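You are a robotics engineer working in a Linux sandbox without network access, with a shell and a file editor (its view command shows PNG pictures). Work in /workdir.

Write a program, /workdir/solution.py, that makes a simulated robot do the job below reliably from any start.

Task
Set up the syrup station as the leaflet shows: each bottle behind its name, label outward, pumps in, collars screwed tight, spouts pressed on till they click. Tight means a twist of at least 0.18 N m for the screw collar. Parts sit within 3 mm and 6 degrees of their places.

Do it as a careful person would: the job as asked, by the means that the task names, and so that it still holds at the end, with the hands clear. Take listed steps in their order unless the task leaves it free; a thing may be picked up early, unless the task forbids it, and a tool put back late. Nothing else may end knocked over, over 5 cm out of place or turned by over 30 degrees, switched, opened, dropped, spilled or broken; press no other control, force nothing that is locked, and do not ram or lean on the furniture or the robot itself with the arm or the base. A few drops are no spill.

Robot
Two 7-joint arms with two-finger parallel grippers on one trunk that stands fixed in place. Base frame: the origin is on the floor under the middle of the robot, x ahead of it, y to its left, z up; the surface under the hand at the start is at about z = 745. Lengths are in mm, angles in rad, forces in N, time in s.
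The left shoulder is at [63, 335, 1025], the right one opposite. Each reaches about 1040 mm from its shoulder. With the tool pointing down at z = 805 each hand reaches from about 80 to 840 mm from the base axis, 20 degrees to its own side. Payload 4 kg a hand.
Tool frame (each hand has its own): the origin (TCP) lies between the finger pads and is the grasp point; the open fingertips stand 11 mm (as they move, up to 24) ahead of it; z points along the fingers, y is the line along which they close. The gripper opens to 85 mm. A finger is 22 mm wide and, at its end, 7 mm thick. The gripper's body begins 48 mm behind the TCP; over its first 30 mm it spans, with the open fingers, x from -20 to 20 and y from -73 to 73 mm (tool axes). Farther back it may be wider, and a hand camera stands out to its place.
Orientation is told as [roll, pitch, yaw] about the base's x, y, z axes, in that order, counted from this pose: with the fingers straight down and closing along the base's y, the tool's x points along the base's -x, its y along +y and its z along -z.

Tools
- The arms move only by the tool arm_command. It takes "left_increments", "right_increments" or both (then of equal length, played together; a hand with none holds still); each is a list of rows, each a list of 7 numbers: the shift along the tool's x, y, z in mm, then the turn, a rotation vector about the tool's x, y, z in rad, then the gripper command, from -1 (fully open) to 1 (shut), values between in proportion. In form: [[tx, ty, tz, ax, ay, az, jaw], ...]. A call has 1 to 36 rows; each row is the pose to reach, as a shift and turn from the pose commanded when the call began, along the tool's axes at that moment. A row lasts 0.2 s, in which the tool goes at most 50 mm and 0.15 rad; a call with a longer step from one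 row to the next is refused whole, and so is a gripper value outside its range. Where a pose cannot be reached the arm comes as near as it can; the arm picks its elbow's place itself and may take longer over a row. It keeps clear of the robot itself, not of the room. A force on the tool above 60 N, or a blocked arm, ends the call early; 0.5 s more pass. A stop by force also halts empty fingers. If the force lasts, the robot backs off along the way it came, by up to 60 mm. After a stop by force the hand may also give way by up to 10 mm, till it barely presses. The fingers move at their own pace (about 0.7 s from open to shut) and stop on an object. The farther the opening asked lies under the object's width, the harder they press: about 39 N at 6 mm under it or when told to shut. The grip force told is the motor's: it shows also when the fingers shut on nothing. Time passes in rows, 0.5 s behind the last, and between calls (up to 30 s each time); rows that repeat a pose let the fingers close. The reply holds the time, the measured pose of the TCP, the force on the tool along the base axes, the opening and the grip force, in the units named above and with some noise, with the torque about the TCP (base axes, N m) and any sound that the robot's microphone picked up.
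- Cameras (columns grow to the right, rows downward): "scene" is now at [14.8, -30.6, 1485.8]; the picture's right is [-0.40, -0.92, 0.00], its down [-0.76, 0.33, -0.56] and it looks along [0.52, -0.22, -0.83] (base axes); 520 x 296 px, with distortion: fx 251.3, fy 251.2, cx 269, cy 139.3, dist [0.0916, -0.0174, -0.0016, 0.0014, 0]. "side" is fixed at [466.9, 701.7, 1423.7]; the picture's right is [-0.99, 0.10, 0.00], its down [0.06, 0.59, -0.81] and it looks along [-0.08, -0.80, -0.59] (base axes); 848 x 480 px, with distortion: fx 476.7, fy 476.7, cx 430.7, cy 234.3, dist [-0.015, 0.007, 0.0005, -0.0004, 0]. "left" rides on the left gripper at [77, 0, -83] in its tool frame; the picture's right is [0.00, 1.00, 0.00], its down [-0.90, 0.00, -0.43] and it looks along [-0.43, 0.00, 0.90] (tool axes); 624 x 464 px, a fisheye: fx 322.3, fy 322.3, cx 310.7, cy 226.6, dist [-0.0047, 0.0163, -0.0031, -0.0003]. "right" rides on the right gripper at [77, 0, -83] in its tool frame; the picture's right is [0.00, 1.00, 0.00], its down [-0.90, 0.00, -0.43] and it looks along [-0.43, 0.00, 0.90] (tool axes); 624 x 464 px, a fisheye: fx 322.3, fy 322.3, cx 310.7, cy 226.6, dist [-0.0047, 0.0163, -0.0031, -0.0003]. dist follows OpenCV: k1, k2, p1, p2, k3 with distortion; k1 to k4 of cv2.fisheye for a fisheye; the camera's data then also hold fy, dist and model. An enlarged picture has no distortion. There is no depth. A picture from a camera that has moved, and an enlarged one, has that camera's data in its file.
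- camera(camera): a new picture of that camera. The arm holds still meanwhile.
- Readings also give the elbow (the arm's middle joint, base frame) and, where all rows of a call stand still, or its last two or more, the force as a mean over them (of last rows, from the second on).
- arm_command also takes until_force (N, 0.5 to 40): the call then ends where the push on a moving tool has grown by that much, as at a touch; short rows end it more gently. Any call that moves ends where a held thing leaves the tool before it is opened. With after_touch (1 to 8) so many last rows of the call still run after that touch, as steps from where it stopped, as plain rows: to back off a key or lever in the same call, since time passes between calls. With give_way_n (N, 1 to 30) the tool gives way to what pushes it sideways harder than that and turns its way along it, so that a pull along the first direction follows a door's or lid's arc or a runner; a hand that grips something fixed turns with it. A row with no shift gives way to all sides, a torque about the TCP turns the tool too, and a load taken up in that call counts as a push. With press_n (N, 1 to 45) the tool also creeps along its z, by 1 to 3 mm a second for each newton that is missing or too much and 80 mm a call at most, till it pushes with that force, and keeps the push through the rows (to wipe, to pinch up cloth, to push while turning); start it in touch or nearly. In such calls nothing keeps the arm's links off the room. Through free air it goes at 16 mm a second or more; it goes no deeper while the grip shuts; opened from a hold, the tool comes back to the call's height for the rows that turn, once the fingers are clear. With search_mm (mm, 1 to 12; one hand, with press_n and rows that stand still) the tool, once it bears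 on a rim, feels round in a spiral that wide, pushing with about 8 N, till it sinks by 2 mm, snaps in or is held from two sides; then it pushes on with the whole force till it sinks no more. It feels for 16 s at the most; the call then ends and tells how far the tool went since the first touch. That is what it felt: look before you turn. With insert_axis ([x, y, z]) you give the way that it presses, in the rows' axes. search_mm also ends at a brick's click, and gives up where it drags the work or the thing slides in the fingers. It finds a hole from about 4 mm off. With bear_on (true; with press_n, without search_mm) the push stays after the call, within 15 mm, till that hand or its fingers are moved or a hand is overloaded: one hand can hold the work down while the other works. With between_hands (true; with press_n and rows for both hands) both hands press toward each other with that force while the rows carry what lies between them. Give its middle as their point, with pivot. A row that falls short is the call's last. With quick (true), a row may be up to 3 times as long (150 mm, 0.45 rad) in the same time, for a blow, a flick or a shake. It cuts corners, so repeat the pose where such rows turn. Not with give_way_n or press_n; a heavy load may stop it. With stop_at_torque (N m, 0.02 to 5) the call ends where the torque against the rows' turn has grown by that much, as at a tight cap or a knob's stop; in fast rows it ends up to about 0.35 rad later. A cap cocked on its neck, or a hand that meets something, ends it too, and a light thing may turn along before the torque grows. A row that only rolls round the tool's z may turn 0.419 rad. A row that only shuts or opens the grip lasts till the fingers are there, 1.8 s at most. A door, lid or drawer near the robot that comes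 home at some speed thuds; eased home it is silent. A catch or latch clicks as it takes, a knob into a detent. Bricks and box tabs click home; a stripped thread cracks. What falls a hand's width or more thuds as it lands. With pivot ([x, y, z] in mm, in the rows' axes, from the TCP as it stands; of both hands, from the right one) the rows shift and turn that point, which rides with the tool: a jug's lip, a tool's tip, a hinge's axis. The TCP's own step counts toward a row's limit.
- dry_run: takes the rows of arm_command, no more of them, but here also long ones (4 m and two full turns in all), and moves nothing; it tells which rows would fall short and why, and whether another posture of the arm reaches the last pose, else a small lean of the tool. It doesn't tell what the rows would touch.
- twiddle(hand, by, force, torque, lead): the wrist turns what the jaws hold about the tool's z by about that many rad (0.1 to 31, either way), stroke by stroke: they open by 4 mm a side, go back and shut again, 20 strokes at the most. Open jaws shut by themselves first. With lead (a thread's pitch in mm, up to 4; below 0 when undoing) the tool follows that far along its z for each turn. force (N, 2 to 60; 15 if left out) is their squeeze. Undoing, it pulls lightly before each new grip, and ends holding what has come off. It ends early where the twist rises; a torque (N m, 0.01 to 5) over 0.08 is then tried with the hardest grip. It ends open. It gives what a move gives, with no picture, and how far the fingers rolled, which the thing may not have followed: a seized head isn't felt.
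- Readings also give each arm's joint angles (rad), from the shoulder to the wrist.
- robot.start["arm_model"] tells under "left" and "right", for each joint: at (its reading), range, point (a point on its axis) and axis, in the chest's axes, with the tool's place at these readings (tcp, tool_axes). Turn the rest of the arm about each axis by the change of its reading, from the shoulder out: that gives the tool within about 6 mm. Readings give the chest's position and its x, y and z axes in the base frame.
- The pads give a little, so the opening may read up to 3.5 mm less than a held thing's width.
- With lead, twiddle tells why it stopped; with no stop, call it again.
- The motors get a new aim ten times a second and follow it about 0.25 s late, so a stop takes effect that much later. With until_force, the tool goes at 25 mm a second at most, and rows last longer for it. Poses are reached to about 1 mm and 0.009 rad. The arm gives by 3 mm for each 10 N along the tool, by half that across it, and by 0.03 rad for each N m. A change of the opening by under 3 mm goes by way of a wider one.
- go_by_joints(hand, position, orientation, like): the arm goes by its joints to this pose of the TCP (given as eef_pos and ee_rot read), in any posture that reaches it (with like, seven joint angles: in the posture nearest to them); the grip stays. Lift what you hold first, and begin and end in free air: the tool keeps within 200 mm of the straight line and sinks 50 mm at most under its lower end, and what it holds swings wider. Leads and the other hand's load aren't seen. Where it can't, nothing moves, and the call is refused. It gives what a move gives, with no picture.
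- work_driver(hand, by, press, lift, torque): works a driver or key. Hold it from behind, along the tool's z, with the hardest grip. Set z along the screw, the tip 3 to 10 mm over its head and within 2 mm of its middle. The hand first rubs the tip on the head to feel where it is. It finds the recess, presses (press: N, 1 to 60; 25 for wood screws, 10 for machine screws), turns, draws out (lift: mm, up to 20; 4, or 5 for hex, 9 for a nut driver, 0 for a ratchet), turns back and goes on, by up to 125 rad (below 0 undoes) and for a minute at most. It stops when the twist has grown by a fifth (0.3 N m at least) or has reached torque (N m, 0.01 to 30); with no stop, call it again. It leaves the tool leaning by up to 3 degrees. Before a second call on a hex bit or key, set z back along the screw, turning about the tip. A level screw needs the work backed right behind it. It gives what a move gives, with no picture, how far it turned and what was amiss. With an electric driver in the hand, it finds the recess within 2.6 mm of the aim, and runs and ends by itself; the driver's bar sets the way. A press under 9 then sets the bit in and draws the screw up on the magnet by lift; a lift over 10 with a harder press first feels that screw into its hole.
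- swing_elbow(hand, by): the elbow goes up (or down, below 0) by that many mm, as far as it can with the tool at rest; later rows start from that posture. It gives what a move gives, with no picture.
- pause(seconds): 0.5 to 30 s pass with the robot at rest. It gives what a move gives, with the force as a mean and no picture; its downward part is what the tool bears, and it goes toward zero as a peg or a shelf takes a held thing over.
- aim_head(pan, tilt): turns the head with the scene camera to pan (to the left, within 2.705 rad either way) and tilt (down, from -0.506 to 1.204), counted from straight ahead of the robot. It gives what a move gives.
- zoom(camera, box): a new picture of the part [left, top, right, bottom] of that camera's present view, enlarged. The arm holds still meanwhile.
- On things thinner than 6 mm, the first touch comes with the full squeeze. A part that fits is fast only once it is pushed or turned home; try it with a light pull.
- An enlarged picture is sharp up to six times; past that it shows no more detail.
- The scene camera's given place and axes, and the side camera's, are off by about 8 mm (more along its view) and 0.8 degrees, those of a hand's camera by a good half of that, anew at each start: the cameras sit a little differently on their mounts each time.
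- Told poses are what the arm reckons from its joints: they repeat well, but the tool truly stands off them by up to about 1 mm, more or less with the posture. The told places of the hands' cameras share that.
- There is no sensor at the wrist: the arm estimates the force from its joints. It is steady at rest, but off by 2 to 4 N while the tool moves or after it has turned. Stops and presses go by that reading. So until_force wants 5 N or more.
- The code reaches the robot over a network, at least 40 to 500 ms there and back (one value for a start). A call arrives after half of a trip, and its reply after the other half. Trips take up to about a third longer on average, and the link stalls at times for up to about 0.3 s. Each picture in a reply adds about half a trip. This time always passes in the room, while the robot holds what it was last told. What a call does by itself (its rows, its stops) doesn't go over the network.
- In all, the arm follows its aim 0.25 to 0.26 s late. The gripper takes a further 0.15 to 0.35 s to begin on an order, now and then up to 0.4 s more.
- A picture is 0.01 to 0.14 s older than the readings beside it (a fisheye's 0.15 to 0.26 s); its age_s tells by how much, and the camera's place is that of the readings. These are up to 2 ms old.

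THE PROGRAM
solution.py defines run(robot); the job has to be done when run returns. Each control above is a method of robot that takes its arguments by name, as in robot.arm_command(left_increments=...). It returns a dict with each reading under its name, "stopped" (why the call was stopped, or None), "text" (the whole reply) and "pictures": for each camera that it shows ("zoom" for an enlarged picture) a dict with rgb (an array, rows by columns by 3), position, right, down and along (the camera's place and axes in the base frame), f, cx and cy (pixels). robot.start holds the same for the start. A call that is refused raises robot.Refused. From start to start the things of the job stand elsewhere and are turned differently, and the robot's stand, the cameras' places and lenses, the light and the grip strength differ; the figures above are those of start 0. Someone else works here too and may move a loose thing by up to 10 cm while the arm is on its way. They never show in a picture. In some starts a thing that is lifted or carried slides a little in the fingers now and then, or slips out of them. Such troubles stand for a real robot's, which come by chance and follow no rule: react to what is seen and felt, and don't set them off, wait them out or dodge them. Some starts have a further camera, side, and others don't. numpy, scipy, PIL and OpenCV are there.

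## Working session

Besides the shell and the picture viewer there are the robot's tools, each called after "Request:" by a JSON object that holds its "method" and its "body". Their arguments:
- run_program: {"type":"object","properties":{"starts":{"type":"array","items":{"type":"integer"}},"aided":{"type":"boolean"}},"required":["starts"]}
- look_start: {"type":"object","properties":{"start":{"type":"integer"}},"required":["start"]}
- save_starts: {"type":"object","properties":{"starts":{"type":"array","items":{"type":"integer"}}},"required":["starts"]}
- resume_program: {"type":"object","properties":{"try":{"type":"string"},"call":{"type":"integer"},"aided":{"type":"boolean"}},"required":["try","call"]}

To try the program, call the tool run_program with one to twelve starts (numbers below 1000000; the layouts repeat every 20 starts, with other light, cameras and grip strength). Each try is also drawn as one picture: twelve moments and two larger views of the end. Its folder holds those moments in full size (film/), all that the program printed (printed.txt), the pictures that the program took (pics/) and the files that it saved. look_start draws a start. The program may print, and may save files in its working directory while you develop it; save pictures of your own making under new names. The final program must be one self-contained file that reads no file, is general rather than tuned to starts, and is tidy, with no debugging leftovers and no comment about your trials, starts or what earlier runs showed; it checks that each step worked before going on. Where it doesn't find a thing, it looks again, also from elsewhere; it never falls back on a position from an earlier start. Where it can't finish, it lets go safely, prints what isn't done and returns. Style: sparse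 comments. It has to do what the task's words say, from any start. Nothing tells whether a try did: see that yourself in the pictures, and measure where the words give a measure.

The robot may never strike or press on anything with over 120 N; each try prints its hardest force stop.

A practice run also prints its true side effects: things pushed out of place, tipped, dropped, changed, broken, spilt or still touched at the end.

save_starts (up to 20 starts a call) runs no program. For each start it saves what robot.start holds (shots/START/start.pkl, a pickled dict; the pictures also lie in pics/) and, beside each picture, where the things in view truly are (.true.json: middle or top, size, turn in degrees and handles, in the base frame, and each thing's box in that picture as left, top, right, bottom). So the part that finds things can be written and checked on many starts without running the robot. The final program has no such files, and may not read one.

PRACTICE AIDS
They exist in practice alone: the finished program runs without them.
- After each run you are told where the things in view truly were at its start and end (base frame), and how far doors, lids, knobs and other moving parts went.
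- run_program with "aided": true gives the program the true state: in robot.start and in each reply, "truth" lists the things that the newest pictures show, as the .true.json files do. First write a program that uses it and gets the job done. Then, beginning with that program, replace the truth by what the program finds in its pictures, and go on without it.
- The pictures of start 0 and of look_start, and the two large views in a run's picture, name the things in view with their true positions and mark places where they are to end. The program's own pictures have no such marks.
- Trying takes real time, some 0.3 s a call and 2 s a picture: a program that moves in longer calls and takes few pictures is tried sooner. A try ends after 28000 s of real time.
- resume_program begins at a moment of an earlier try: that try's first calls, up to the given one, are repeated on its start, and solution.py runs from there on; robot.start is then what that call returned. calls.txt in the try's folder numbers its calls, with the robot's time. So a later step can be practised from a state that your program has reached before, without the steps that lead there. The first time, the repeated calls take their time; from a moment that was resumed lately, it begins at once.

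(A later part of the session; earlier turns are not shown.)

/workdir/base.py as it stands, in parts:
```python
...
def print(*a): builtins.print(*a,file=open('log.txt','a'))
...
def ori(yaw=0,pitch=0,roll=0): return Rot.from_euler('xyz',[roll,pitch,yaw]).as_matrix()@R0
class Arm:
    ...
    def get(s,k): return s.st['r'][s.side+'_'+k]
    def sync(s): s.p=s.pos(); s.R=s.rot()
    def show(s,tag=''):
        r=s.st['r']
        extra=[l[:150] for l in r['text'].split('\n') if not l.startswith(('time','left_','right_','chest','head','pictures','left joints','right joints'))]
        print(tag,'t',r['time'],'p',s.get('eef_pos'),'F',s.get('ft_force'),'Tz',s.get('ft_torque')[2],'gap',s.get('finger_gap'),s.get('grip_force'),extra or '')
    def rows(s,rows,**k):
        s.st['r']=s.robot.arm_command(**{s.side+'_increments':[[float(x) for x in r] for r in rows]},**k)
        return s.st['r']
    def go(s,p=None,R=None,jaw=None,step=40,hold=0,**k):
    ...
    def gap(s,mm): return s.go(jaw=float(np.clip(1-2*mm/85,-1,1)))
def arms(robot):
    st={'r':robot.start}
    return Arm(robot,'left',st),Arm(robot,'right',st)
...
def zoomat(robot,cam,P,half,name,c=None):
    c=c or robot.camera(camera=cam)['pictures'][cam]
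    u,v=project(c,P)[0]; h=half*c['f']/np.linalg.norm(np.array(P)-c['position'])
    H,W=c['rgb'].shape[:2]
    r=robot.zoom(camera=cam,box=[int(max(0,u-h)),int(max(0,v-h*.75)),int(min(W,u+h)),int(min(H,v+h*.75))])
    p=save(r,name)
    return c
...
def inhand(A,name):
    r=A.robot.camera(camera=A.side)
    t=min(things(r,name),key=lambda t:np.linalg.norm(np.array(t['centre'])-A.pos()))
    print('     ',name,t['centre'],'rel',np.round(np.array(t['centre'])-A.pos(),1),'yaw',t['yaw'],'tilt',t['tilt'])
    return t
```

```bash
cd /workdir; for D in $(ls -d runs/* | tail -2); do echo $D; cat $D/log.txt; done
```

```text
runs/006_start14
      rasp [415.0, 115.0, 822.0] rel [ 1.000e-01 -4.000e-01 -1.278e+02] yaw -85.0 tilt 0
grip t 8.8 p [415.2, 115.0, 847.6] F [2.8, 0.9, -0.8] Tz -0.22 gap 47.9 28.1 
up1 t 10.5 p [414.8, 114.8, 860.3] F [2.0, -0.3, -5.6] Tz -0.46 gap 47.9 28.5 
      rasp [415.0, 115.0, 835.0] rel [  0.2   0.2 -25.3] yaw -85.0 tilt 0
up t 13.1 p [415.3, 114.7, 905.1] F [1.7, -0.5, -5.4] Tz -0.31 gap 47.9 28.3 
      rasp [415.0, 115.0, 879.0] rel [ -0.3   0.3 -26.1] yaw -85.0 tilt 0
 t 16.2 p [430.0, -152.1, 905.4] F [2.8, 0.6, -4.8] Tz -0.18 gap 47.9 28.5 
      rasp [525.0, -152.0, 875.0] rel [ -0.4  -0.3 -25.7] yaw -90.0 tilt 0
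insert t 21.8 p [524.8, -154.1, 855.7] F [-0.7, -1.1, -1.8] Tz 0.15 gap 47.9 28.4 ["stopped in row 12 (left hand): the force on the tool changed by as much as was asked; the commanded pose now lies on the row's line, as far along as t"]
      rasp [524.0, -154.0, 830.0] rel [ -0.8   0.1 -25.7] yaw -90.0 tilt 0
      rasp [524.0, -155.0, 830.0] rel [  -1.    -4.9 -130.6] yaw -90.0 tilt 0
      syrup pump [575.0, -270.0, 845.0] rel [-1.000e-01  1.000e-01 -1.146e+02] yaw -90.0 tilt 0
grip t 40.5 p [575.0, -269.9, 911.4] F [-1.8, -0.4, -2.1] Tz 0.05 gap 14.8 29.2 
up t 42.8 p [575.4, -269.9, 1050.4] F [-3.9, -0.8, -2.9] Tz -0.22 gap 14.8 28.2 
      syrup pump [575.0, -270.0, 984.0] rel [ -0.4  -0.1 -66.4] yaw -90.0 tilt 0
      syrup pump [525.0, -152.0, 984.0] rel [  0.6  -0.2 -66.6] yaw -90.0 tilt 0
down t 48.6 p [524.7, -152.1, 960.3] F [-2.4, -3.3, -2.2] Tz -0.01 gap 14.8 28.9 
seat t 50.1 p [524.8, -152.5, 957.9] F [-0.7, 0.1, 1.5] Tz 0.03 gap 14.8 28.9 ["stopped in row 3 (right hand): the force on the tool changed by as much as was asked; the commanded pose now lies on the row's line, as far along as t"]
      syrup pump [525.0, -153.0, 892.0] rel [  0.2  -0.5 -65.9] yaw -90.0 tilt 0
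      syrup pump [524.0, -155.0, 857.0] rel [  -0.9   -3.7 -122.7] yaw -97.0 tilt 0
      rasp [524.0, -155.0, 830.0] rel [  -0.9   -3.7 -149.7] yaw -90.0 tilt 0
      collar [480.0, -245.0, 766.0] rel [ 3.00e-01 -2.00e-01 -2.14e+02] yaw -90.0 tilt 0
      collar [480.0, -245.0, 766.0] rel [ -0.7  -0.6 -62.9] yaw -90.0 tilt 0
down t 63.6 p [480.7, -244.1, 780.8] F [1.0, -2.5, -0.5] Tz 0.22 gap 55.7 0.1 
grip t 65.8 p [480.7, -244.0, 781.1] F [0.3, -0.4, -1.0] Tz 0.11 gap 36.1 28.6 
      collar [481.0, -245.0, 766.0] rel [  0.3  -1.  -15.1] yaw -90.0 tilt 0
up t 69.4 p [480.5, -244.9, 980.9] F [0.6, 2.5, -1.8] Tz 0.13 gap 36.1 28.4 
      collar [526.0, -153.0, 956.0] rel [ -0.2  -0.4 -14.5] yaw -91.0 tilt 0
seat t 75.6 p [526.0, -153.0, 921.8] F [-2.9, 2.2, 0.8] Tz 0.03 gap 36.1 28.6 ["stopped in row 12 (right hand): the force on the tool changed by as much as was asked; the commanded pose now lies on the row's line, as far along as "]
      collar [526.0, -154.0, 907.0] rel [  0.   -1.  -14.8] yaw -91.0 tilt 0
tw t 108.7 p [525.3, -154.2, 920.5] F [-2.1, 0.8, -0.2] Tz -0.11 gap 54.0 0.1 ['fingers rolled: 4.992', 'strokes: 4']
None [-0.002, 0.005, 2.864]
      collar [525.0, -154.0, 895.0] rel [ -0.3   0.2 -25.5] yaw -18.0 tilt 0
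      rasp [525.0, -154.0, 830.0] rel [ -0.3   0.2 -90.5] yaw -90.0 tilt 0
      syrup pump [524.0, -155.0, 857.0] rel [ -1.3  -0.8 -63.5] yaw -98.0 tilt 0
      caddy [525.0, -75.0, 775.0] rel [  -0.3   79.2 -145.5] yaw -90.0 tilt 0
tw t 134.0 p [524.0, -154.7, 918.6] F [-1.0, 2.1, 1.7] Tz -0.05 gap 54.0 0.1 ['fingers rolled: 4.992', 'strokes: 3']
None [-0.005, 0.0, 1.014]
      collar [525.0, -155.0, 893.0] rel [  1.   -0.3 -25.6] yaw 56.0 tilt 0
      rasp [525.0, -155.0, 830.0] rel [  1.   -0.3 -88.6] yaw -91.0 tilt 0
      syrup pump [525.0, -155.0, 857.0] rel [  1.   -0.3 -61.6] yaw -100.0 tilt 0
      caddy [525.0, -75.0, 775.0] rel [   1.    79.7 -143.6] yaw -90.0 tilt 0
tw t 175.5 p [525.2, -155.4, 916.7] F [-1.2, 0.5, 1.1] Tz -0.35 gap 54.0 0.0 ['fingers rolled: 4.206', 'strokes: 4', 'stopped: the twist at the wrist rose to the torque asked for']
the twist at the wrist rose to the torque asked for [-0.009, 0.007, 2.89]
      collar [525.0, -155.0, 891.0] rel [ -0.2   0.4 -25.7] yaw 169.0 tilt 0
      rasp [525.0, -155.0, 830.0] rel [ -0.2   0.4 -86.7] yaw -89.0 tilt 0
      syrup pump [525.0, -155.0, 857.0] rel [ -0.2   0.4 -59.7] yaw -97.0 tilt 0
      caddy [525.0, -75.0, 775.0] rel [  -0.2   80.4 -141.7] yaw -90.0 tilt 0
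      spout [395.0, -245.0, 768.0] rel [ 1.000e-01  1.000e-01 -2.119e+02] yaw -90.0 tilt 0
      spout [395.0, -245.0, 768.0] rel [ -0.5  -0.1 -62.1] yaw -90.0 tilt 0
down t 189.7 p [394.9, -244.9, 790.0] F [1.6, -1.9, 0.4] Tz -0.07 gap 55.2 0.1 
grip t 191.9 p [395.1, -245.2, 790.3] F [0.5, 0.0, 0.8] Tz -0.12 gap 26.3 28.6 
      spout [395.0, -245.0, 768.0] rel [ -0.1   0.2 -22.3] yaw -90.0 tilt 0
up t 195.5 p [394.9, -245.2, 981.1] F [-0.1, -2.0, 0.9] Tz -0.27 gap 26.3 29.1 
      spout [525.0, -151.0, 958.0] rel [ -0.3   0.6 -21.5] yaw -89.0 tilt 0
seat t 201.0 p [526.5, -151.4, 954.9] F [1.0, -0.9, 1.7] Tz 0.01 gap 26.3 29.0 ["stopped in row 11 (right hand): the force on the tool changed by as much as was asked; the commanded pose now lies on the row's line, as far along as "]
      spout [526.0, -151.0, 933.0] rel [ -0.5   0.4 -21.9] yaw -89.0 tilt 0
      syrup pump [525.0, -156.0, 857.0] rel [ -1.5  -4.6 -97.9] yaw -98.0 tilt 1
press t 204.3 p [526.2, -151.3, 954.6] F [2.4, -0.5, 5.6] Tz -0.12 gap 26.3 28.7 
      spout [526.0, -151.0, 933.0] rel [ -0.2   0.3 -21.6] yaw -89.0 tilt 0
      syrup pump [525.0, -156.0, 857.0] rel [ -1.2  -4.7 -97.6] yaw -98.0 tilt 1
press t 208.3 p [525.8, -151.6, 947.7] F [1.6, -0.1, 1.7] Tz -0.09 gap 26.3 28.8 
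      spout [525.0, -152.0, 927.0] rel [ -0.8  -0.4 -20.7] yaw -89.0 tilt 3
      syrup pump [525.0, -157.0, 857.0] rel [ -0.8  -5.4 -90.7] yaw -98.0 tilt 1
press t 212.2 p [525.9, -152.0, 942.9] F [0.9, -1.0, 1.5] Tz 0.11 gap 26.3 28.8 
      spout [525.0, -152.0, 922.0] rel [ -0.9   0.  -20.9] yaw -89.0 tilt 3
      syrup pump [525.0, -157.0, 858.0] rel [ -0.9  -5.  -84.9] yaw -98.0 tilt 2
press t 215.6 p [525.1, -151.8, 939.0] F [2.6, -0.9, 3.4] Tz 0.01 gap 26.3 29.3 
      spout [524.0, -152.0, 918.0] rel [ -1.1  -0.2 -21. ] yaw -89.0 tilt 3
      syrup pump [524.0, -157.0, 858.0] rel [ -1.1  -5.2 -81. ] yaw -98.0 tilt 2
open t 218.6 p [525.2, -151.7, 939.0] F [2.5, -2.7, 3.0] Tz 0.01 gap 54.9 0.1 ['heard: thud']
      spout [395.0, -313.0, 768.0] rel [-128.6 -160.4 -232.7] yaw -90.0 tilt 0
      syrup pump [525.0, -155.0, 857.0] rel [   1.4   -2.4 -143.7] yaw -98.0 tilt 0
runs/006_start3
      rasp [415.0, 115.0, 822.0] rel [  -0.4   -0.4 -128.6] yaw -85.0 tilt 0
grip t 8.6 p [414.8, 114.6, 847.5] F [2.0, 1.9, 4.3] Tz -0.03 gap 48.0 20.9 
up1 t 10.2 p [415.1, 114.7, 860.1] F [2.2, 0.7, -1.0] Tz 0.0 gap 48.0 22.0 
      rasp [415.0, 115.0, 834.0] rel [ -0.1   0.3 -26.1] yaw -85.0 tilt 0
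up t 12.7 p [414.9, 115.1, 905.4] F [1.8, 2.4, 0.4] Tz 0.03 gap 48.0 21.6 
      rasp [415.0, 116.0, 880.0] rel [  0.1   0.9 -25.4] yaw -85.0 tilt 0
 t 16.0 p [429.8, -152.7, 904.5] F [0.3, 1.8, 0.4] Tz 0.03 gap 48.0 21.5 
      rasp [526.0, -151.0, 874.0] rel [  0.9   1.7 -25.4] yaw -90.0 tilt 0
insert t 21.4 p [524.6, -153.8, 855.8] F [0.1, -2.0, -2.9] Tz 0.16 gap 48.0 21.6 ["stopped in row 12 (left hand): the force on the tool changed by as much as was asked; the commanded pose now lies on the row's line, as far along as t"]
      rasp [525.0, -154.0, 830.0] rel [  0.4  -0.2 -25.8] yaw -90.0 tilt 1
      rasp [525.0, -154.0, 830.0] rel [  -0.9   -2.8 -129.6] yaw -90.0 tilt 0
      syrup pump [575.0, -270.0, 845.0] rel [   0.4    0.6 -114.7] yaw -90.0 tilt 0
grip t 39.1 p [574.4, -269.7, 910.8] F [-0.1, 3.0, -0.6] Tz -0.03 gap 14.8 21.2 
up t 41.8 p [574.2, -270.3, 1050.7] F [-0.4, 4.5, -1.7] Tz -0.14 gap 0.0 14.8 ['stopped in row 7 (right hand): the held thing left the tool; the commanded pose is now the measured one']
      syrup pump [574.0, -271.0, 845.0] rel [-2.000e-01 -7.000e-01 -2.057e+02] yaw -74.0 tilt 0
      syrup pump [574.0, -271.0, 845.0] rel [  49.5 -118.7 -204.2] yaw -74.0 tilt 0
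down t 47.3 p [524.7, -152.1, 958.9] F [-1.1, 2.7, 0.5] Tz 0.01 gap 0.0 14.8 
seat t 50.3 p [525.1, -151.5, 918.6] F [-0.9, 0.0, -0.5] Tz -0.15 gap 0.0 11.7 ["stopped in row 11 (right hand): the force on the tool changed by as much as was asked; the commanded pose now lies on the row's line, as far along as "]
      syrup pump [574.0, -271.0, 845.0] rel [  48.9 -119.5  -73.6] yaw -74.0 tilt 0
      syrup pump [574.0, -271.0, 845.0] rel [  49.2 -118.4 -134.7] yaw -74.0 tilt 0
      rasp [525.0, -154.0, 830.0] rel [   0.2   -1.4 -149.7] yaw -90.0 tilt 0
      collar [480.0, -245.0, 766.0] rel [ 6.000e-01  2.000e-01 -2.141e+02] yaw -90.0 tilt 0
      collar [480.0, -245.0, 766.0] rel [ -0.2   0.8 -63.8] yaw -90.0 tilt 0
down t 63.4 p [480.2, -245.9, 781.9] F [0.9, 0.8, 0.7] Tz -0.15 gap 55.8 0.1 
grip t 65.5 p [480.3, -245.8, 782.3] F [1.0, 0.4, 0.5] Tz -0.17 gap 35.9 21.4 
      collar [481.0, -245.0, 766.0] rel [  0.7   0.8 -16.3] yaw -90.0 tilt 0
up t 68.9 p [479.2, -244.7, 980.6] F [-0.1, -0.1, -0.1] Tz -0.19 gap 35.9 21.8 
      collar [526.0, -151.0, 954.0] rel [  0.9   0.9 -15.9] yaw -90.0 tilt 0
seat t 74.9 p [524.8, -152.3, 919.7] F [0.1, -1.0, 0.4] Tz 0.08 gap 35.9 21.3 ["stopped in row 12 (right hand): the force on the tool changed by as much as was asked; the commanded pose now lies on the row's line, as far along as "]
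      collar [526.0, -151.0, 904.0] rel [  1.2   1.3 -15.7] yaw -90.0 tilt 1
tw t 108.3 p [523.6, -153.1, 919.2] F [0.7, 1.8, -1.4] Tz 0.04 gap 54.2 0.0 ['fingers rolled: 4.992', 'strokes: 4']
None [0.003, 0.0, 2.871]
      collar [522.0, -154.0, 898.0] rel [ -1.6  -0.9 -21.2] yaw -15.0 tilt 17
      rasp [525.0, -154.0, 830.0] rel [  1.4  -0.9 -89.2] yaw -90.0 tilt 0
      syrup pump [574.0, -271.0, 845.0] rel [  50.4 -117.9  -74.2] yaw -74.0 tilt 0
      caddy [525.0, -75.0, 775.0] rel [   1.4   78.1 -144.2] yaw -90.0 tilt 0
tw t 132.6 p [524.1, -153.4, 917.9] F [0.3, -1.2, -0.2] Tz 0.22 gap 54.2 0.0 ['fingers rolled: 4.992', 'strokes: 3']
None [0.002, -0.002, 1.021]
      collar [524.0, -156.0, 897.0] rel [ -0.1  -2.6 -20.9] yaw 58.0 tilt 16
      rasp [525.0, -154.0, 830.0] rel [  0.9  -0.6 -87.9] yaw -91.0 tilt 0
      syrup pump [574.0, -271.0, 845.0] rel [  49.9 -117.6  -72.9] yaw -74.0 tilt 0
      caddy [525.0, -75.0, 775.0] rel [   0.9   78.4 -142.9] yaw -90.0 tilt 0
tw t 167.2 p [523.7, -153.5, 917.4] F [1.3, -0.3, -1.5] Tz 0.02 gap 54.2 0.1 ['fingers rolled: 4.992', 'strokes: 3']
None [-0.007, 0.0, 2.319]
      collar [526.0, -155.0, 897.0] rel [  2.3  -1.5 -20.4] yaw 132.0 tilt 15
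      rasp [525.0, -154.0, 830.0] rel [  1.3  -0.5 -87.4] yaw -91.0 tilt 0
      syrup pump [574.0, -270.0, 845.0] rel [  50.3 -116.5  -72.4] yaw -74.0 tilt 0
      caddy [525.0, -75.0, 775.0] rel [   1.3   78.5 -142.4] yaw -90.0 tilt 0
tw t 191.8 p [524.9, -154.4, 916.5] F [0.0, -2.4, -1.0] Tz 0.14 gap 54.2 0.1 ['fingers rolled: 4.992', 'strokes: 3']
None [0.01, -0.005, 0.473]
      collar [527.0, -154.0, 897.0] rel [  2.1   0.4 -19.5] yaw -154.0 tilt 14
      rasp [525.0, -155.0, 830.0] rel [  0.1  -0.6 -86.5] yaw -91.0 tilt 0
      syrup pump [574.0, -271.0, 845.0] rel [  49.1 -116.6  -71.5] yaw -74.0 tilt 0
      caddy [525.0, -75.0, 775.0] rel [ 1.000e-01  7.940e+01 -1.415e+02] yaw -90.0 tilt 0
      spout [395.0, -245.0, 768.0] rel [   0.5   -0.4 -211.3] yaw -90.0 tilt 0
      spout [395.0, -245.0, 768.0] rel [  0.1   0.5 -61.8] yaw -90.0 tilt 0
down t 208.1 p [394.5, -245.4, 789.5] F [-0.7, -0.8, 0.6] Tz 0.08 gap 55.4 0.0 
grip t 210.2 p [394.6, -245.3, 789.9] F [-0.4, -0.8, 0.9] Tz 0.04 gap 26.9 21.0 
      spout [395.0, -246.0, 769.0] rel [  0.4  -0.7 -20.9] yaw -89.0 tilt 4
up t 213.7 p [394.9, -244.6, 980.2] F [-1.1, -1.1, 0.8] Tz -0.02 gap 26.9 21.9 
      spout [525.0, -152.0, 959.0] rel [ -0.2  -0.6 -21.1] yaw -88.0 tilt 4
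seat t 220.4 p [525.3, -151.5, 938.5] F [0.4, -0.8, 0.5] Tz 0.15 gap 26.9 21.5 ["stopped in row 17 (right hand): the force on the tool changed by as much as was asked; the commanded pose now lies on the row's line, as far along as "]
      spout [525.0, -152.0, 918.0] rel [ -0.3  -0.5 -20.5] yaw -88.0 tilt 4
      syrup pump [574.0, -271.0, 845.0] rel [  48.7 -119.5  -93.5] yaw -74.0 tilt 0
press t 223.2 p [525.8, -151.7, 938.4] F [-0.5, -1.2, 6.6] Tz 0.14 gap 26.9 21.8 
      spout [526.0, -152.0, 917.0] rel [  0.2  -0.3 -21.4] yaw -88.0 tilt 4
      syrup pump [574.0, -271.0, 845.0] rel [  48.2 -119.3  -93.4] yaw -74.0 tilt 0
press t 225.9 p [526.1, -151.5, 938.1] F [-0.7, -1.4, 12.1] Tz 0.06 gap 26.9 21.7 
      spout [526.0, -152.0, 917.0] rel [ -0.1  -0.5 -21.1] yaw -88.0 tilt 4
      syrup pump [574.0, -270.0, 845.0] rel [  47.9 -118.5  -93.1] yaw -74.0 tilt 0
press t 228.7 p [526.8, -150.7, 937.1] F [-1.3, -0.5, 16.1] Tz 0.1 gap 26.5 21.8 
      spout [527.0, -152.0, 917.0] rel [  0.2  -1.3 -20.1] yaw -88.0 tilt 1
      syrup pump [574.0, -270.0, 845.0] rel [  47.2 -119.3  -92.1] yaw -74.0 tilt 0
press t 231.5 p [527.8, -150.6, 936.6] F [-1.6, -0.8, 21.0] Tz 0.1 gap 26.5 21.7 
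      spout [528.0, -152.0, 917.0] rel [  0.2  -1.4 -19.6] yaw -88.0 tilt 1
      syrup pump [574.0, -270.0, 845.0] rel [  46.2 -119.4  -91.6] yaw -74.0 tilt 0
open t 234.8 p [528.1, -150.5, 936.7] F [1.7, -0.9, -1.0] Tz 0.15 gap 55.0 0.2 
      spout [528.0, -152.0, 917.0] rel [  3.2   0.4 -83.8] yaw -88.0 tilt 0
      syrup pump [574.0, -270.0, 845.0] rel [  49.2 -117.6 -155.8] yaw -74.0 tilt 0
```

```bash
cd /workdir && sed -n '28,46p' runs/006_start14/calls.txt | tr '\n' ';'; ls -l --time-style=full-iso runs/006_start14/{log.txt,film.png,solution.py} runs/006_start3/{log.txt,film.png,solution.py}
cat > e1.py <<'E'
import time
def run(robot):
    L,R=arms(robot)
    np.set_printoptions(suppress=True)
    pi=np.pi; px,py=524.7,-154.8; cad=[525,-75]
    def pause(t,tag):
        R.st['r']=robot.pause(seconds=t); R.show(tag)
    def turn(a,dz,step,**k):
        n=int(np.ceil(abs(a)/step))
        R.rows([[0,0,dz*i/n,0,0,a*i/n,R.jaw] for i in range(1,n+1)],**k); R.sync(); R.show('turn'); print('   q',R.get('joint angles'),R.get('ee_rot'),round(time.time()%10000))
    R.show('start'); R.jaw=1
    R.go([px,py,960],ori(pi/2)); turn(-4.5,0,.4)
    R.go([px,py,935]); inhand(R,'collar')
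    R.go([px,py,900],step=3,until_force=7); R.show('seat'); inhand(R,'collar')
    for k in range(4):
        turn(5,5/2/pi*3,.25,stop_at_torque=.35)
        t=inhand(R,'collar')
        if R.st['r']['stopped']: break
        R.gap(46); turn(-5,0,.4); R.go([px,py,t['centre'][2]+15]); R.go(jaw=1)
    for k in range(3):
        pause(1,'held');pause(1,'held'); R.gap(46); pause(1,'open');pause(1,'open'); inhand(R,'collar')
        turn(-.5,0,.4); R.go(jaw=1); pause(1,'shut')
        turn(.5,0,.02,stop_at_torque=.3+.1*k)
    pause(1,'held');pause(1,'held'); R.gap(46); pause(1,'open');pause(1,'open'); inhand(R,'collar'); inhand(R,'caddy'); inhand(R,'rasp')
    R.gap(55); R.go(R.p+[0,0,80])
    R.go([cad[0]-130,cad[1]-170,980],ori(pi)); t=inhand(R,'spout'); x,y,_=t['centre']
    R.go([x,y,830]); t=inhand(R,'spout'); x,y,_=t['centre']; R.go([x,y,830])
    R.go([x,y,784],step=10,until_force=8); R.show('down')
    R.go(jaw=1); R.show('grip'); inhand(R,'spout')
    R.go([x,y,990],step=20); R.show('up')
    R.go([px,py,985],ori(pi)); s=inhand(R,'spout'); p=inhand(R,'syrup pump')
    zoomat(robot,'right',[px,py,940],40,'sp')
    d=np.array(p['centre'])-s['centre']; R.sync(); x,y,_=R.p+d
    R.go([x,y,968]); R.show('above')
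    R.go([x,y,930],step=3,until_force=6); R.show('seat'); inhand(R,'spout'); inhand(R,'syrup pump')
    R.gap(45); R.go([x,y,1000],hold=2); inhand(R,'spout'); zoomat(robot,'right',[px,py,940],40,'sp2')
    R.go(jaw=.9); R.go([x,y,985]); R.go([x,y,950],step=3,until_force=5); R.show('touch')
    for k in range(9):
        R.go(R.p-[0,0,2.5],step=1); R.show('press')
        if 'click' in R.st['r']['text'] or R.get('ft_force')[2]>42: break
    inhand(R,'spout'); inhand(R,'syrup pump')
    R.go([x,y,1000]); R.gap(55); inhand(R,'spout'); zoomat(robot,'right',[px,py,940],40,'sp3')
    R.go([x,y,955]); R.go(jaw=1); R.show('regrip'); turn(.2,0,.02); inhand(R,'spout'); inhand(R,'syrup pump')
    for k in range(3): R.go(R.p+[0,0,2],step=1); R.show('pull')
    inhand(R,'spout'); R.gap(55); R.go([x,y,1000]); inhand(R,'spout')
E
cat base.py e1.py > solution.py
```

```text
28 50.1 s arm_command;29 50.5 s camera;30 52.5 s arm_command;31 53.6 s arm_command;32 54.1 s camera;33 54.7 s camera;34 56.6 s arm_command;35 57.0 s camera;36 59.0 s arm_command;37 59.4 s camera;38 60.8 s arm_command;39 63.6 s arm_command;40 65.8 s arm_command;41 66.3 s camera;42 69.4 s arm_command;43 71.7 s arm_command;44 72.2 s camera;45 75.6 s arm_command;46 76.1 s camera;-rw-r--r-- 1 agent agent 1253572 1970-01-01 00:00:00.000000000 +0000 runs/006_start14/film.png
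-rw-r--r-- 1 agent agent    6495 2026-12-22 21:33:09.205534512 +0000 runs/006_start14/log.txt
-rw-r--r-- 1 agent agent    6589 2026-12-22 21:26:59.275186153 +0000 runs/006_start14/solution.py
-rw-r--r-- 1 agent agent 1296188 1970-01-01 00:00:00.000000000 +0000 runs/006_start3/film.png
-rw-r--r-- 1 agent agent    6946 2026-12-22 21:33:25.077535093 +0000 runs/006_start3/log.txt
-rw-r--r-- 1 agent agent    6589 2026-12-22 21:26:59.701824358 +0000 runs/006_start3/solution.py
```

Request:
{"method": "resume_program", "body": {"try": "006_start14", "call": 44, "aided": true}}

```text
start 14: the program ran to its end; ended at 266 s after 114 calls; force stops 0; side effects: none; picture: runs/007_start14/film.png
truly, at the start (base frame, mm): caramel syrup bottle middle [465.0, 210.0, 822.0], turned -82.0 degrees; syrup pump middle [575.0, -270.0, 845.0], turned -90.0 degrees; mint syrup bottle middle [560.0, 130.0, 822.0], turned -102.0 degrees; syrup pump middle [575.0, -325.0, 845.0], turned -90.0 degrees; raspberry syrup bottle middle [415.0, 115.0, 822.0], turned -85.0 degrees; syrup pump middle [575.0, -380.0, 845.0], turned -90.0 degrees; screw collar middle [480.0, -245.0, 766.0], turned -90.0 degrees; pump spout middle [395.0, -245.0, 768.0], turned -90.0 degrees; screw collar middle [480.0, -313.0, 766.0], turned -90.0 degrees; pump spout middle [395.0, -313.0, 768.0], turned -90.0 degrees; screw collar middle [480.0, -381.0, 766.0], turned -90.0 degrees; pump spout middle [395.0, -381.0, 768.0], turned -90.0 degrees; syrup caddy middle [525.0, -75.0, 775.0], turned -90.0 degrees; teal parts board middle [485.0, -75.0, 814.0], turned -90.0 degrees
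truly, at the end (base frame, mm): caramel syrup bottle middle [465.0, 210.0, 822.0], turned -82.0 degrees; syrup pump middle [525.0, -154.0, 857.0], turned -98.0 degrees; mint syrup bottle middle [560.0, 130.0, 822.0], turned -102.0 degrees; syrup pump middle [575.0, -325.0, 845.0], turned -90.0 degrees; raspberry syrup bottle middle [525.0, -154.0, 830.0], turned -91.0 degrees; syrup pump middle [575.0, -380.0, 845.0], turned -90.0 degrees; screw collar middle [525.0, -154.0, 891.0], turned 150.0 degrees; pump spout middle [592.0, -142.0, 769.0], turned -126.0 degrees; screw collar middle [480.0, -313.0, 766.0], turned -90.0 degrees; pump spout middle [395.0, -313.0, 768.0], turned -90.0 degrees; screw collar middle [480.0, -381.0, 766.0], turned -90.0 degrees; pump spout middle [395.0, -381.0, 768.0], turned -90.0 degrees; syrup caddy middle [525.0, -75.0, 775.0], turned -90.0 degrees; teal parts board middle [485.0, -75.0, 814.0], turned -90.0 degrees; syrup station leaflet middle [822.0, 61.0, 878.0], turned -80.0 degrees
```

```bash
cd /workdir; for D in $(ls -d runs/* | tail -1); do echo $D; cat $D/log.txt; done
```

```text
runs/007_start14
start t 72.2 p [526.1, -152.4, 970.4] F [2.0, -2.0, -1.3] Tz 0.23 gap 36.1 28.7 ['taken']
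turn t 79.0 p [524.8, -154.8, 960.9] F [1.2, 2.1, 0.1] Tz 0.24 gap 36.1 28.0 
   q [-0.276, 0.908, -1.358, 1.422, 0.88, 1.497, 1.881] [0.0, 0.003, -0.211] 5462
      collar [523.0, -154.0, 920.0] rel [ -1.5   0.1 -14. ] yaw 167.0 tilt 0
seat t 83.9 p [525.5, -155.0, 911.3] F [2.7, 2.3, 0.6] Tz -0.05 gap 36.1 28.7 ["stopped in row 11 (right hand): the force on the tool changed by as much as was asked; the commanded pose now lies on the row's line, as far along as "]
      collar [524.0, -154.0, 897.0] rel [ -1.5   1.  -14.3] yaw 167.0 tilt 0
turn t 89.7 p [524.9, -154.6, 909.3] F [-2.5, -3.7, -1.1] Tz -0.01 gap 36.1 28.9 
   q [0.768, 0.63, 0.668, 1.555, -0.421, 1.105, -2.068] [0.0, 0.0, 1.075] 5496
      collar [525.0, -155.0, 895.0] rel [  0.1  -0.4 -14.3] yaw -118.0 tilt 0
turn t 97.2 p [525.1, -154.6, 908.8] F [-0.6, -0.1, -0.9] Tz -0.05 gap 45.9 0.1 
   q [-0.283, 1.021, -1.391, 1.506, 1.004, 1.454, 1.792] [-0.002, 0.002, -0.211] 5508
turn t 105.6 p [523.8, -154.3, 908.5] F [-4.5, -2.6, 2.1] Tz -0.17 gap 35.6 28.8 
   q [0.719, 0.616, 0.583, 1.552, -0.365, 1.091, -2.124] [0.003, 0.005, 1.066] 5533
      collar [524.0, -153.0, 892.0] rel [  0.2   1.3 -16.5] yaw -44.0 tilt 1
turn t 113.0 p [525.2, -155.1, 908.0] F [-1.5, 0.9, 2.4] Tz -0.21 gap 45.9 0.1 
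   q [-0.264, 0.916, -1.232, 1.518, 0.878, 1.332, 1.878] [0.005, -0.002, -0.211] 5547
turn t 120.2 p [524.6, -155.2, 905.2] F [-2.0, -1.9, -1.9] Tz -0.15 gap 35.6 29.1 ['stopped in row 13 (right hand): the torque grew by the amount asked; the commanded pose is now the measured one']
   q [0.391, 0.567, 0.044, 1.553, -0.016, 1.014, -0.309] [0.007, 0.009, -3.105] 5569
      collar [525.0, -155.0, 891.0] rel [  0.4   0.2 -14.2] yaw 152.0 tilt 0
held t 122.8 p [524.6, -155.2, 905.3] F [-2.4, -0.9, -1.5] Tz -0.12 gap 35.6 29.0 
held t 124.7 p [524.7, -155.4, 905.4] F [-1.8, -1.5, -0.9] Tz -0.07 gap 35.6 28.5 
open t 128.2 p [524.6, -155.1, 905.4] F [-1.2, -2.3, -0.6] Tz -0.11 gap 45.6 0.2 
open t 130.1 p [524.6, -155.1, 905.4] F [-0.7, -3.0, -1.0] Tz -0.14 gap 45.6 0.1 
      collar [525.0, -155.0, 891.0] rel [  0.4   0.1 -14.4] yaw 152.0 tilt 0
turn t 132.1 p [524.8, -154.8, 906.2] F [-3.9, -2.9, -1.6] Tz -0.09 gap 45.6 0.0 
   q [0.141, 0.604, -0.36, 1.536, 0.246, 1.042, -0.023] [0.01, 0.002, -2.597] 5598
shut t 135.5 p [524.8, -155.0, 906.1] F [-2.1, -2.9, -2.0] Tz -0.15 gap 35.6 29.1 
turn t 137.6 p [524.7, -155.1, 906.1] F [1.6, -0.2, 1.2] Tz 0.11 gap 35.6 29.1 ['stopped in row 4 (right hand): the torque grew by the amount asked; the commanded pose is now the measured one']
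   q [0.15, 0.602, -0.342, 1.536, 0.23, 1.042, -0.07] [0.009, 0.0, -2.66] 5616
held t 139.6 p [524.7, -155.1, 906.1] F [0.9, -0.2, 0.7] Tz 0.07 gap 35.6 28.8 
held t 141.5 p [524.7, -155.1, 906.1] F [1.1, 0.0, 1.2] Tz 0.09 gap 35.6 28.7 
open t 145.4 p [524.7, -155.1, 906.1] F [0.3, -0.1, 0.5] Tz 0.11 gap 45.6 0.0 
open t 147.4 p [524.7, -155.1, 906.1] F [-0.4, -0.3, 0.0] Tz 0.09 gap 45.6 0.1 
      collar [525.0, -155.0, 891.0] rel [  0.3   0.1 -15.1] yaw 149.0 tilt 0
turn t 149.4 p [525.0, -155.2, 906.1] F [-1.3, 0.1, -0.9] Tz 0.07 gap 45.6 0.1 
   q [0.056, 0.628, -0.497, 1.538, 0.337, 1.056, 0.342] [0.011, 0.002, -2.159] 5638
shut t 153.6 p [524.6, -155.3, 906.3] F [-2.4, 0.5, -0.3] Tz 0.1 gap 36.1 28.9 
turn t 156.3 p [524.6, -155.5, 906.1] F [4.3, -0.1, 1.7] Tz 0.05 gap 35.6 28.6 ['stopped in row 7 (right hand): the torque grew by the amount asked; the commanded pose is now the measured one']
   q [0.07, 0.625, -0.471, 1.532, 0.312, 1.059, 0.258] [0.003, -0.002, -2.264] 5657
held t 158.2 p [524.5, -155.6, 906.1] F [3.7, -0.3, 1.0] Tz -0.01 gap 35.6 29.0 
held t 160.1 p [524.5, -155.6, 906.1] F [2.7, -0.2, 0.6] Tz -0.03 gap 35.6 28.5 
open t 163.6 p [524.5, -155.6, 906.1] F [3.0, 0.9, 0.2] Tz 0.14 gap 45.6 0.1 
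open t 165.5 p [524.5, -155.6, 906.1] F [3.2, 1.0, -0.4] Tz 0.1 gap 45.6 0.1 
      collar [525.0, -155.0, 891.0] rel [  0.5   0.6 -15.1] yaw 150.0 tilt 0
turn t 167.6 p [524.2, -155.4, 905.9] F [2.9, 0.5, 1.7] Tz 0.15 gap 45.6 0.1 
   q [-0.017, 0.66, -0.628, 1.534, 0.426, 1.084, 0.672] [0.005, -0.002, -1.758] 5681
shut t 171.7 p [524.3, -155.2, 906.1] F [3.8, 0.7, 1.2] Tz 0.08 gap 36.1 28.6 
turn t 176.0 p [524.8, -155.3, 906.0] F [-0.5, -1.5, -1.7] Tz 0.04 gap 35.3 28.9 ['stopped in row 10 (right hand): the torque grew by the amount asked; the commanded pose is now the measured one']
   q [0.007, 0.651, -0.583, 1.529, 0.389, 1.08, 0.531] [0.002, -0.002, -1.93] 5706
held t 177.9 p [524.8, -155.3, 906.0] F [-1.2, -1.7, -1.8] Tz 0.0 gap 35.3 28.7 
held t 179.9 p [524.8, -155.3, 906.0] F [-1.0, -1.8, -1.6] Tz 0.0 gap 35.3 29.2 
open t 183.3 p [524.8, -155.2, 906.0] F [-1.5, -1.1, -1.7] Tz -0.01 gap 45.6 0.0 
open t 185.3 p [524.8, -155.3, 906.0] F [-2.0, -0.3, -0.9] Tz 0.03 gap 45.6 0.0 
      collar [525.0, -155.0, 891.0] rel [  0.2   0.3 -15. ] yaw 149.0 tilt 0
      caddy [525.0, -75.0, 775.0] rel [   0.2   80.3 -131. ] yaw -90.0 tilt 0
      rasp [525.0, -155.0, 830.0] rel [  0.2   0.3 -76. ] yaw -92.0 tilt 0
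      spout [395.0, -245.0, 768.0] rel [  -0.3    0.7 -212. ] yaw -90.0 tilt 0
      spout [395.0, -245.0, 768.0] rel [  0.3  -0.1 -61.6] yaw -90.0 tilt 0
down t 200.4 p [394.9, -244.7, 784.1] F [0.0, 0.4, 0.8] Tz 0.0 gap 55.7 0.1 
grip t 202.6 p [395.0, -244.7, 784.0] F [-0.6, 0.2, 0.2] Tz 0.03 gap 26.0 29.0 
      spout [395.0, -245.0, 768.0] rel [  0.   -0.3 -16. ] yaw -90.0 tilt 0
up t 206.4 p [394.3, -244.8, 990.3] F [0.4, -2.4, -2.3] Tz -0.04 gap 26.0 28.7 
      spout [523.0, -156.0, 970.0] rel [ -0.6  -0.2 -16. ] yaw -90.0 tilt 0
      syrup pump [525.0, -155.0, 857.0] rel [   1.4    0.8 -129. ] yaw -99.0 tilt 0
above t 212.6 p [525.6, -154.5, 967.4] F [1.6, 0.8, 0.4] Tz -0.06 gap 26.0 28.9 
seat t 215.2 p [526.2, -154.3, 949.6] F [0.1, -1.7, -0.2] Tz 0.16 gap 26.0 28.5 ["stopped in row 8 (right hand): the force on the tool changed by as much as was asked; the commanded pose now lies on the row's line, as far along as t"]
      spout [526.0, -154.0, 935.0] rel [ -0.2   0.3 -14.6] yaw -90.0 tilt 3
      syrup pump [525.0, -155.0, 857.0] rel [ -1.2  -0.7 -92.6] yaw -99.0 tilt 0
      spout [591.0, -142.0, 769.0] rel [  65.7   13.  -230.9] yaw -125.0 tilt 138
touch t 229.0 p [526.1, -155.1, 960.8] F [0.1, -1.5, -0.7] Tz -0.03 gap 0.0 19.7 ["stopped in row 12 (right hand): the force on the tool changed by as much as was asked; the commanded pose now lies on the row's line, as far along as "]
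press t 230.6 p [526.2, -155.4, 960.7] F [2.8, -2.5, 3.2] Tz -0.08 gap 1.1 0.0 
press t 232.1 p [526.3, -155.3, 960.5] F [0.8, -1.0, 9.3] Tz -0.05 gap 1.1 0.0 
press t 233.6 p [526.4, -155.2, 960.5] F [-1.0, -1.2, 11.9] Tz 0.0 gap 1.1 0.1 
press t 235.2 p [526.5, -155.1, 960.4] F [-2.1, -1.5, 16.5] Tz -0.03 gap 1.1 0.0 
press t 236.7 p [526.6, -154.9, 960.4] F [-3.0, -1.6, 19.2] Tz -0.06 gap 1.7 0.2 
press t 238.2 p [526.9, -154.6, 960.2] F [-3.8, -1.6, 22.6] Tz -0.07 gap 1.7 0.5 
press t 239.8 p [527.0, -154.5, 960.1] F [-4.2, -1.8, 29.0] Tz -0.12 gap 1.7 0.6 
press t 241.3 p [527.1, -154.4, 960.1] F [-4.1, -3.2, 31.5] Tz -0.1 gap 2.0 0.1 
press t 242.8 p [527.1, -154.2, 960.0] F [-2.9, -3.8, 36.5] Tz -0.09 gap 2.5 0.7 
      spout [592.0, -142.0, 769.0] rel [  64.9   12.2 -191. ] yaw -126.0 tilt 139
      syrup pump [526.0, -154.0, 857.0] rel [  -1.1    0.2 -103. ] yaw -98.0 tilt 0
      spout [592.0, -142.0, 769.0] rel [  66.6   12.3 -230.1] yaw -126.0 tilt 139
regrip t 252.6 p [525.2, -154.7, 954.5] F [0.5, 0.0, -1.4] Tz -0.01 gap 8.1 28.5 
turn t 255.6 p [525.2, -154.7, 954.5] F [-0.7, 0.6, -0.7] Tz 0.03 gap 8.1 28.8 
   q [0.176, 0.541, -0.293, 1.456, 0.162, 1.166, -0.691] [-0.002, 0.002, 2.943] 5865
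      spout [592.0, -142.0, 769.0] rel [  66.8   12.7 -185.5] yaw -126.0 tilt 139
      syrup pump [525.0, -154.0, 857.0] rel [ -0.2   0.7 -97.5] yaw -98.0 tilt 0
pull t 258.2 p [525.2, -154.7, 954.5] F [-0.1, 0.7, -2.8] Tz -0.03 gap 8.1 28.5 
pull t 259.5 p [525.1, -154.3, 956.5] F [0.4, -1.9, -5.8] Tz -0.15 gap 8.1 28.5 
pull t 260.8 p [525.4, -154.4, 958.8] F [0.0, -0.9, -7.1] Tz -0.22 gap 8.1 28.8 
      spout [592.0, -142.0, 769.0] rel [  66.6   12.4 -189.8] yaw -126.0 tilt 139
      spout [592.0, -142.0, 769.0] rel [  66.2   12.5 -231.3] yaw -126.0 tilt 139
```

```bash
cd /workdir && sed -n '56,64p' runs/007_start14/calls.txt | tr '\n' ';'
cat > e1.py <<'E'
import time
def run(robot):
    L,R=arms(robot)
    np.set_printoptions(suppress=True)
    pi=np.pi; px,py=524.7,-154.8; cad=[525,-75]
    def turn(a,dz,step,hold=0,**k):
        n=int(np.ceil(abs(a)/step))
        R.rows([[0,0,dz*min(i/n,1),0,0,a*min(i/n,1),R.jaw] for i in range(1,n+1+hold)],**k); R.sync(); R.show('turn %.3f'%R.get('ee_rot')[2])
    R.show('start'); R.jaw=1
    for k in range(10):
        turn(.04,0,.04,hold=2)
        if k%3==2: inhand(R,'collar')
    turn(.4,0,.08,hold=2); inhand(R,'collar'); inhand(R,'caddy')
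    R.gap(55); turn(1e-4,0,1,hold=3); R.go(R.p+[0,0,80])
    R.go([cad[0]-115,cad[1]-170,980],ori(pi)); t=inhand(R,'spout'); x,y,_=t['centre']; x+=15.3
    R.go([x,y,830]); t=inhand(R,'spout'); x,y,_=t['centre']; x+=15.3; R.go([x,y,830])
    R.go([x,y,784],step=10); R.show('down')
    R.go(jaw=1); R.show('grip'); inhand(R,'spout')
    R.go([x,y,990],step=20); R.show('up')
    R.go([px,py,985],ori(pi)); s=inhand(R,'spout'); p=inhand(R,'syrup pump')
    zoomat(robot,'right',[px,py,945],50,'sp')
    d=np.array(p['centre'])-s['centre']-[15.3,0,0]; R.sync(); x,y,_=R.p+d
    R.go([x,y,968]); R.show('above')
    R.go([x,y,930],step=3,until_force=6); R.show('seat'); inhand(R,'spout'); inhand(R,'syrup pump')
    for k in range(9):
        R.go(R.p-[0,0,3],step=1); R.show('press')
        if 'click' in R.st['r']['text'] or R.get('ft_force')[2]>42: break
    inhand(R,'spout')
    R.gap(45); R.go([x,y,1000],hold=2); inhand(R,'spout'); zoomat(robot,'right',[px,py,930],50,'sp2')
    R.go([x,y,955]); R.go(jaw=1); R.show('regrip'); turn(.2,0,.05,hold=2); inhand(R,'spout'); inhand(R,'syrup pump')
    for k in range(4): R.go(R.p+[0,0,2],step=1); R.show('pull')
    inhand(R,'spout'); R.gap(55); R.go([x,y,1000]); inhand(R,'spout')
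    R.st['r']=robot.swing_elbow(hand='right',by=200); R.show('swing'); print(R.get('joint angles'))
    R.st['r']=robot.go_by_joints(hand='right',position=[450,-300,1000],orientation=[0,0,1.0]); R.show('joints'); print(R.get('joint angles'))
    R.st['r']=robot.swing_elbow(hand='right',by=200); R.show('swing'); print(R.get('joint angles'))
E
cat base.py e1.py > solution.py
```

```text
56 100.4 s arm_command;57 105.6 s arm_command;58 106.0 s camera;59 107.8 s arm_command;60 113.0 s arm_command;61 114.1 s arm_command;62 116.1 s arm_command;63 120.2 s arm_command;64 120.6 s camera;
```

Request:
{"method": "resume_program", "body": {"try": "007_start14", "call": 64, "aided": true}}

```text
start 14: the program ran to its end; ended at 220 s after 68 calls; force stops 0; side effects: none; picture: runs/008_start14/film.png
truly, at the start (base frame, mm): caramel syrup bottle middle [465.0, 210.0, 822.0], turned -82.0 degrees; syrup pump middle [575.0, -270.0, 845.0], turned -90.0 degrees; mint syrup bottle middle [560.0, 130.0, 822.0], turned -102.0 degrees; syrup pump middle [575.0, -325.0, 845.0], turned -90.0 degrees; raspberry syrup bottle middle [415.0, 115.0, 822.0], turned -85.0 degrees; syrup pump middle [575.0, -380.0, 845.0], turned -90.0 degrees; screw collar middle [480.0, -245.0, 766.0], turned -90.0 degrees; pump spout middle [395.0, -245.0, 768.0], turned -90.0 degrees; screw collar middle [480.0, -313.0, 766.0], turned -90.0 degrees; pump spout middle [395.0, -313.0, 768.0], turned -90.0 degrees; screw collar middle [480.0, -381.0, 766.0], turned -90.0 degrees; pump spout middle [395.0, -381.0, 768.0], turned -90.0 degrees; syrup caddy middle [525.0, -75.0, 775.0], turned -90.0 degrees; teal parts board middle [485.0, -75.0, 814.0], turned -90.0 degrees
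truly, at the end (base frame, mm): caramel syrup bottle middle [465.0, 210.0, 822.0], turned -82.0 degrees; syrup pump middle [525.0, -155.0, 857.0], turned -98.0 degrees; mint syrup bottle middle [560.0, 130.0, 822.0], turned -102.0 degrees; syrup pump middle [575.0, -325.0, 845.0], turned -90.0 degrees; raspberry syrup bottle middle [525.0, -155.0, 830.0], turned -91.0 degrees; syrup pump middle [575.0, -380.0, 845.0], turned -90.0 degrees; screw collar middle [525.0, -155.0, 891.0], turned 149.0 degrees; pump spout middle [510.0, -152.0, 939.0], turned -98.0 degrees; screw collar middle [480.0, -313.0, 766.0], turned -90.0 degrees; pump spout middle [395.0, -313.0, 768.0], turned -90.0 degrees; screw collar middle [480.0, -381.0, 766.0], turned -90.0 degrees; pump spout middle [395.0, -381.0, 768.0], turned -90.0 degrees; syrup caddy middle [525.0, -75.0, 775.0], turned -90.0 degrees; teal parts board middle [485.0, -75.0, 814.0], turned -90.0 degrees
```

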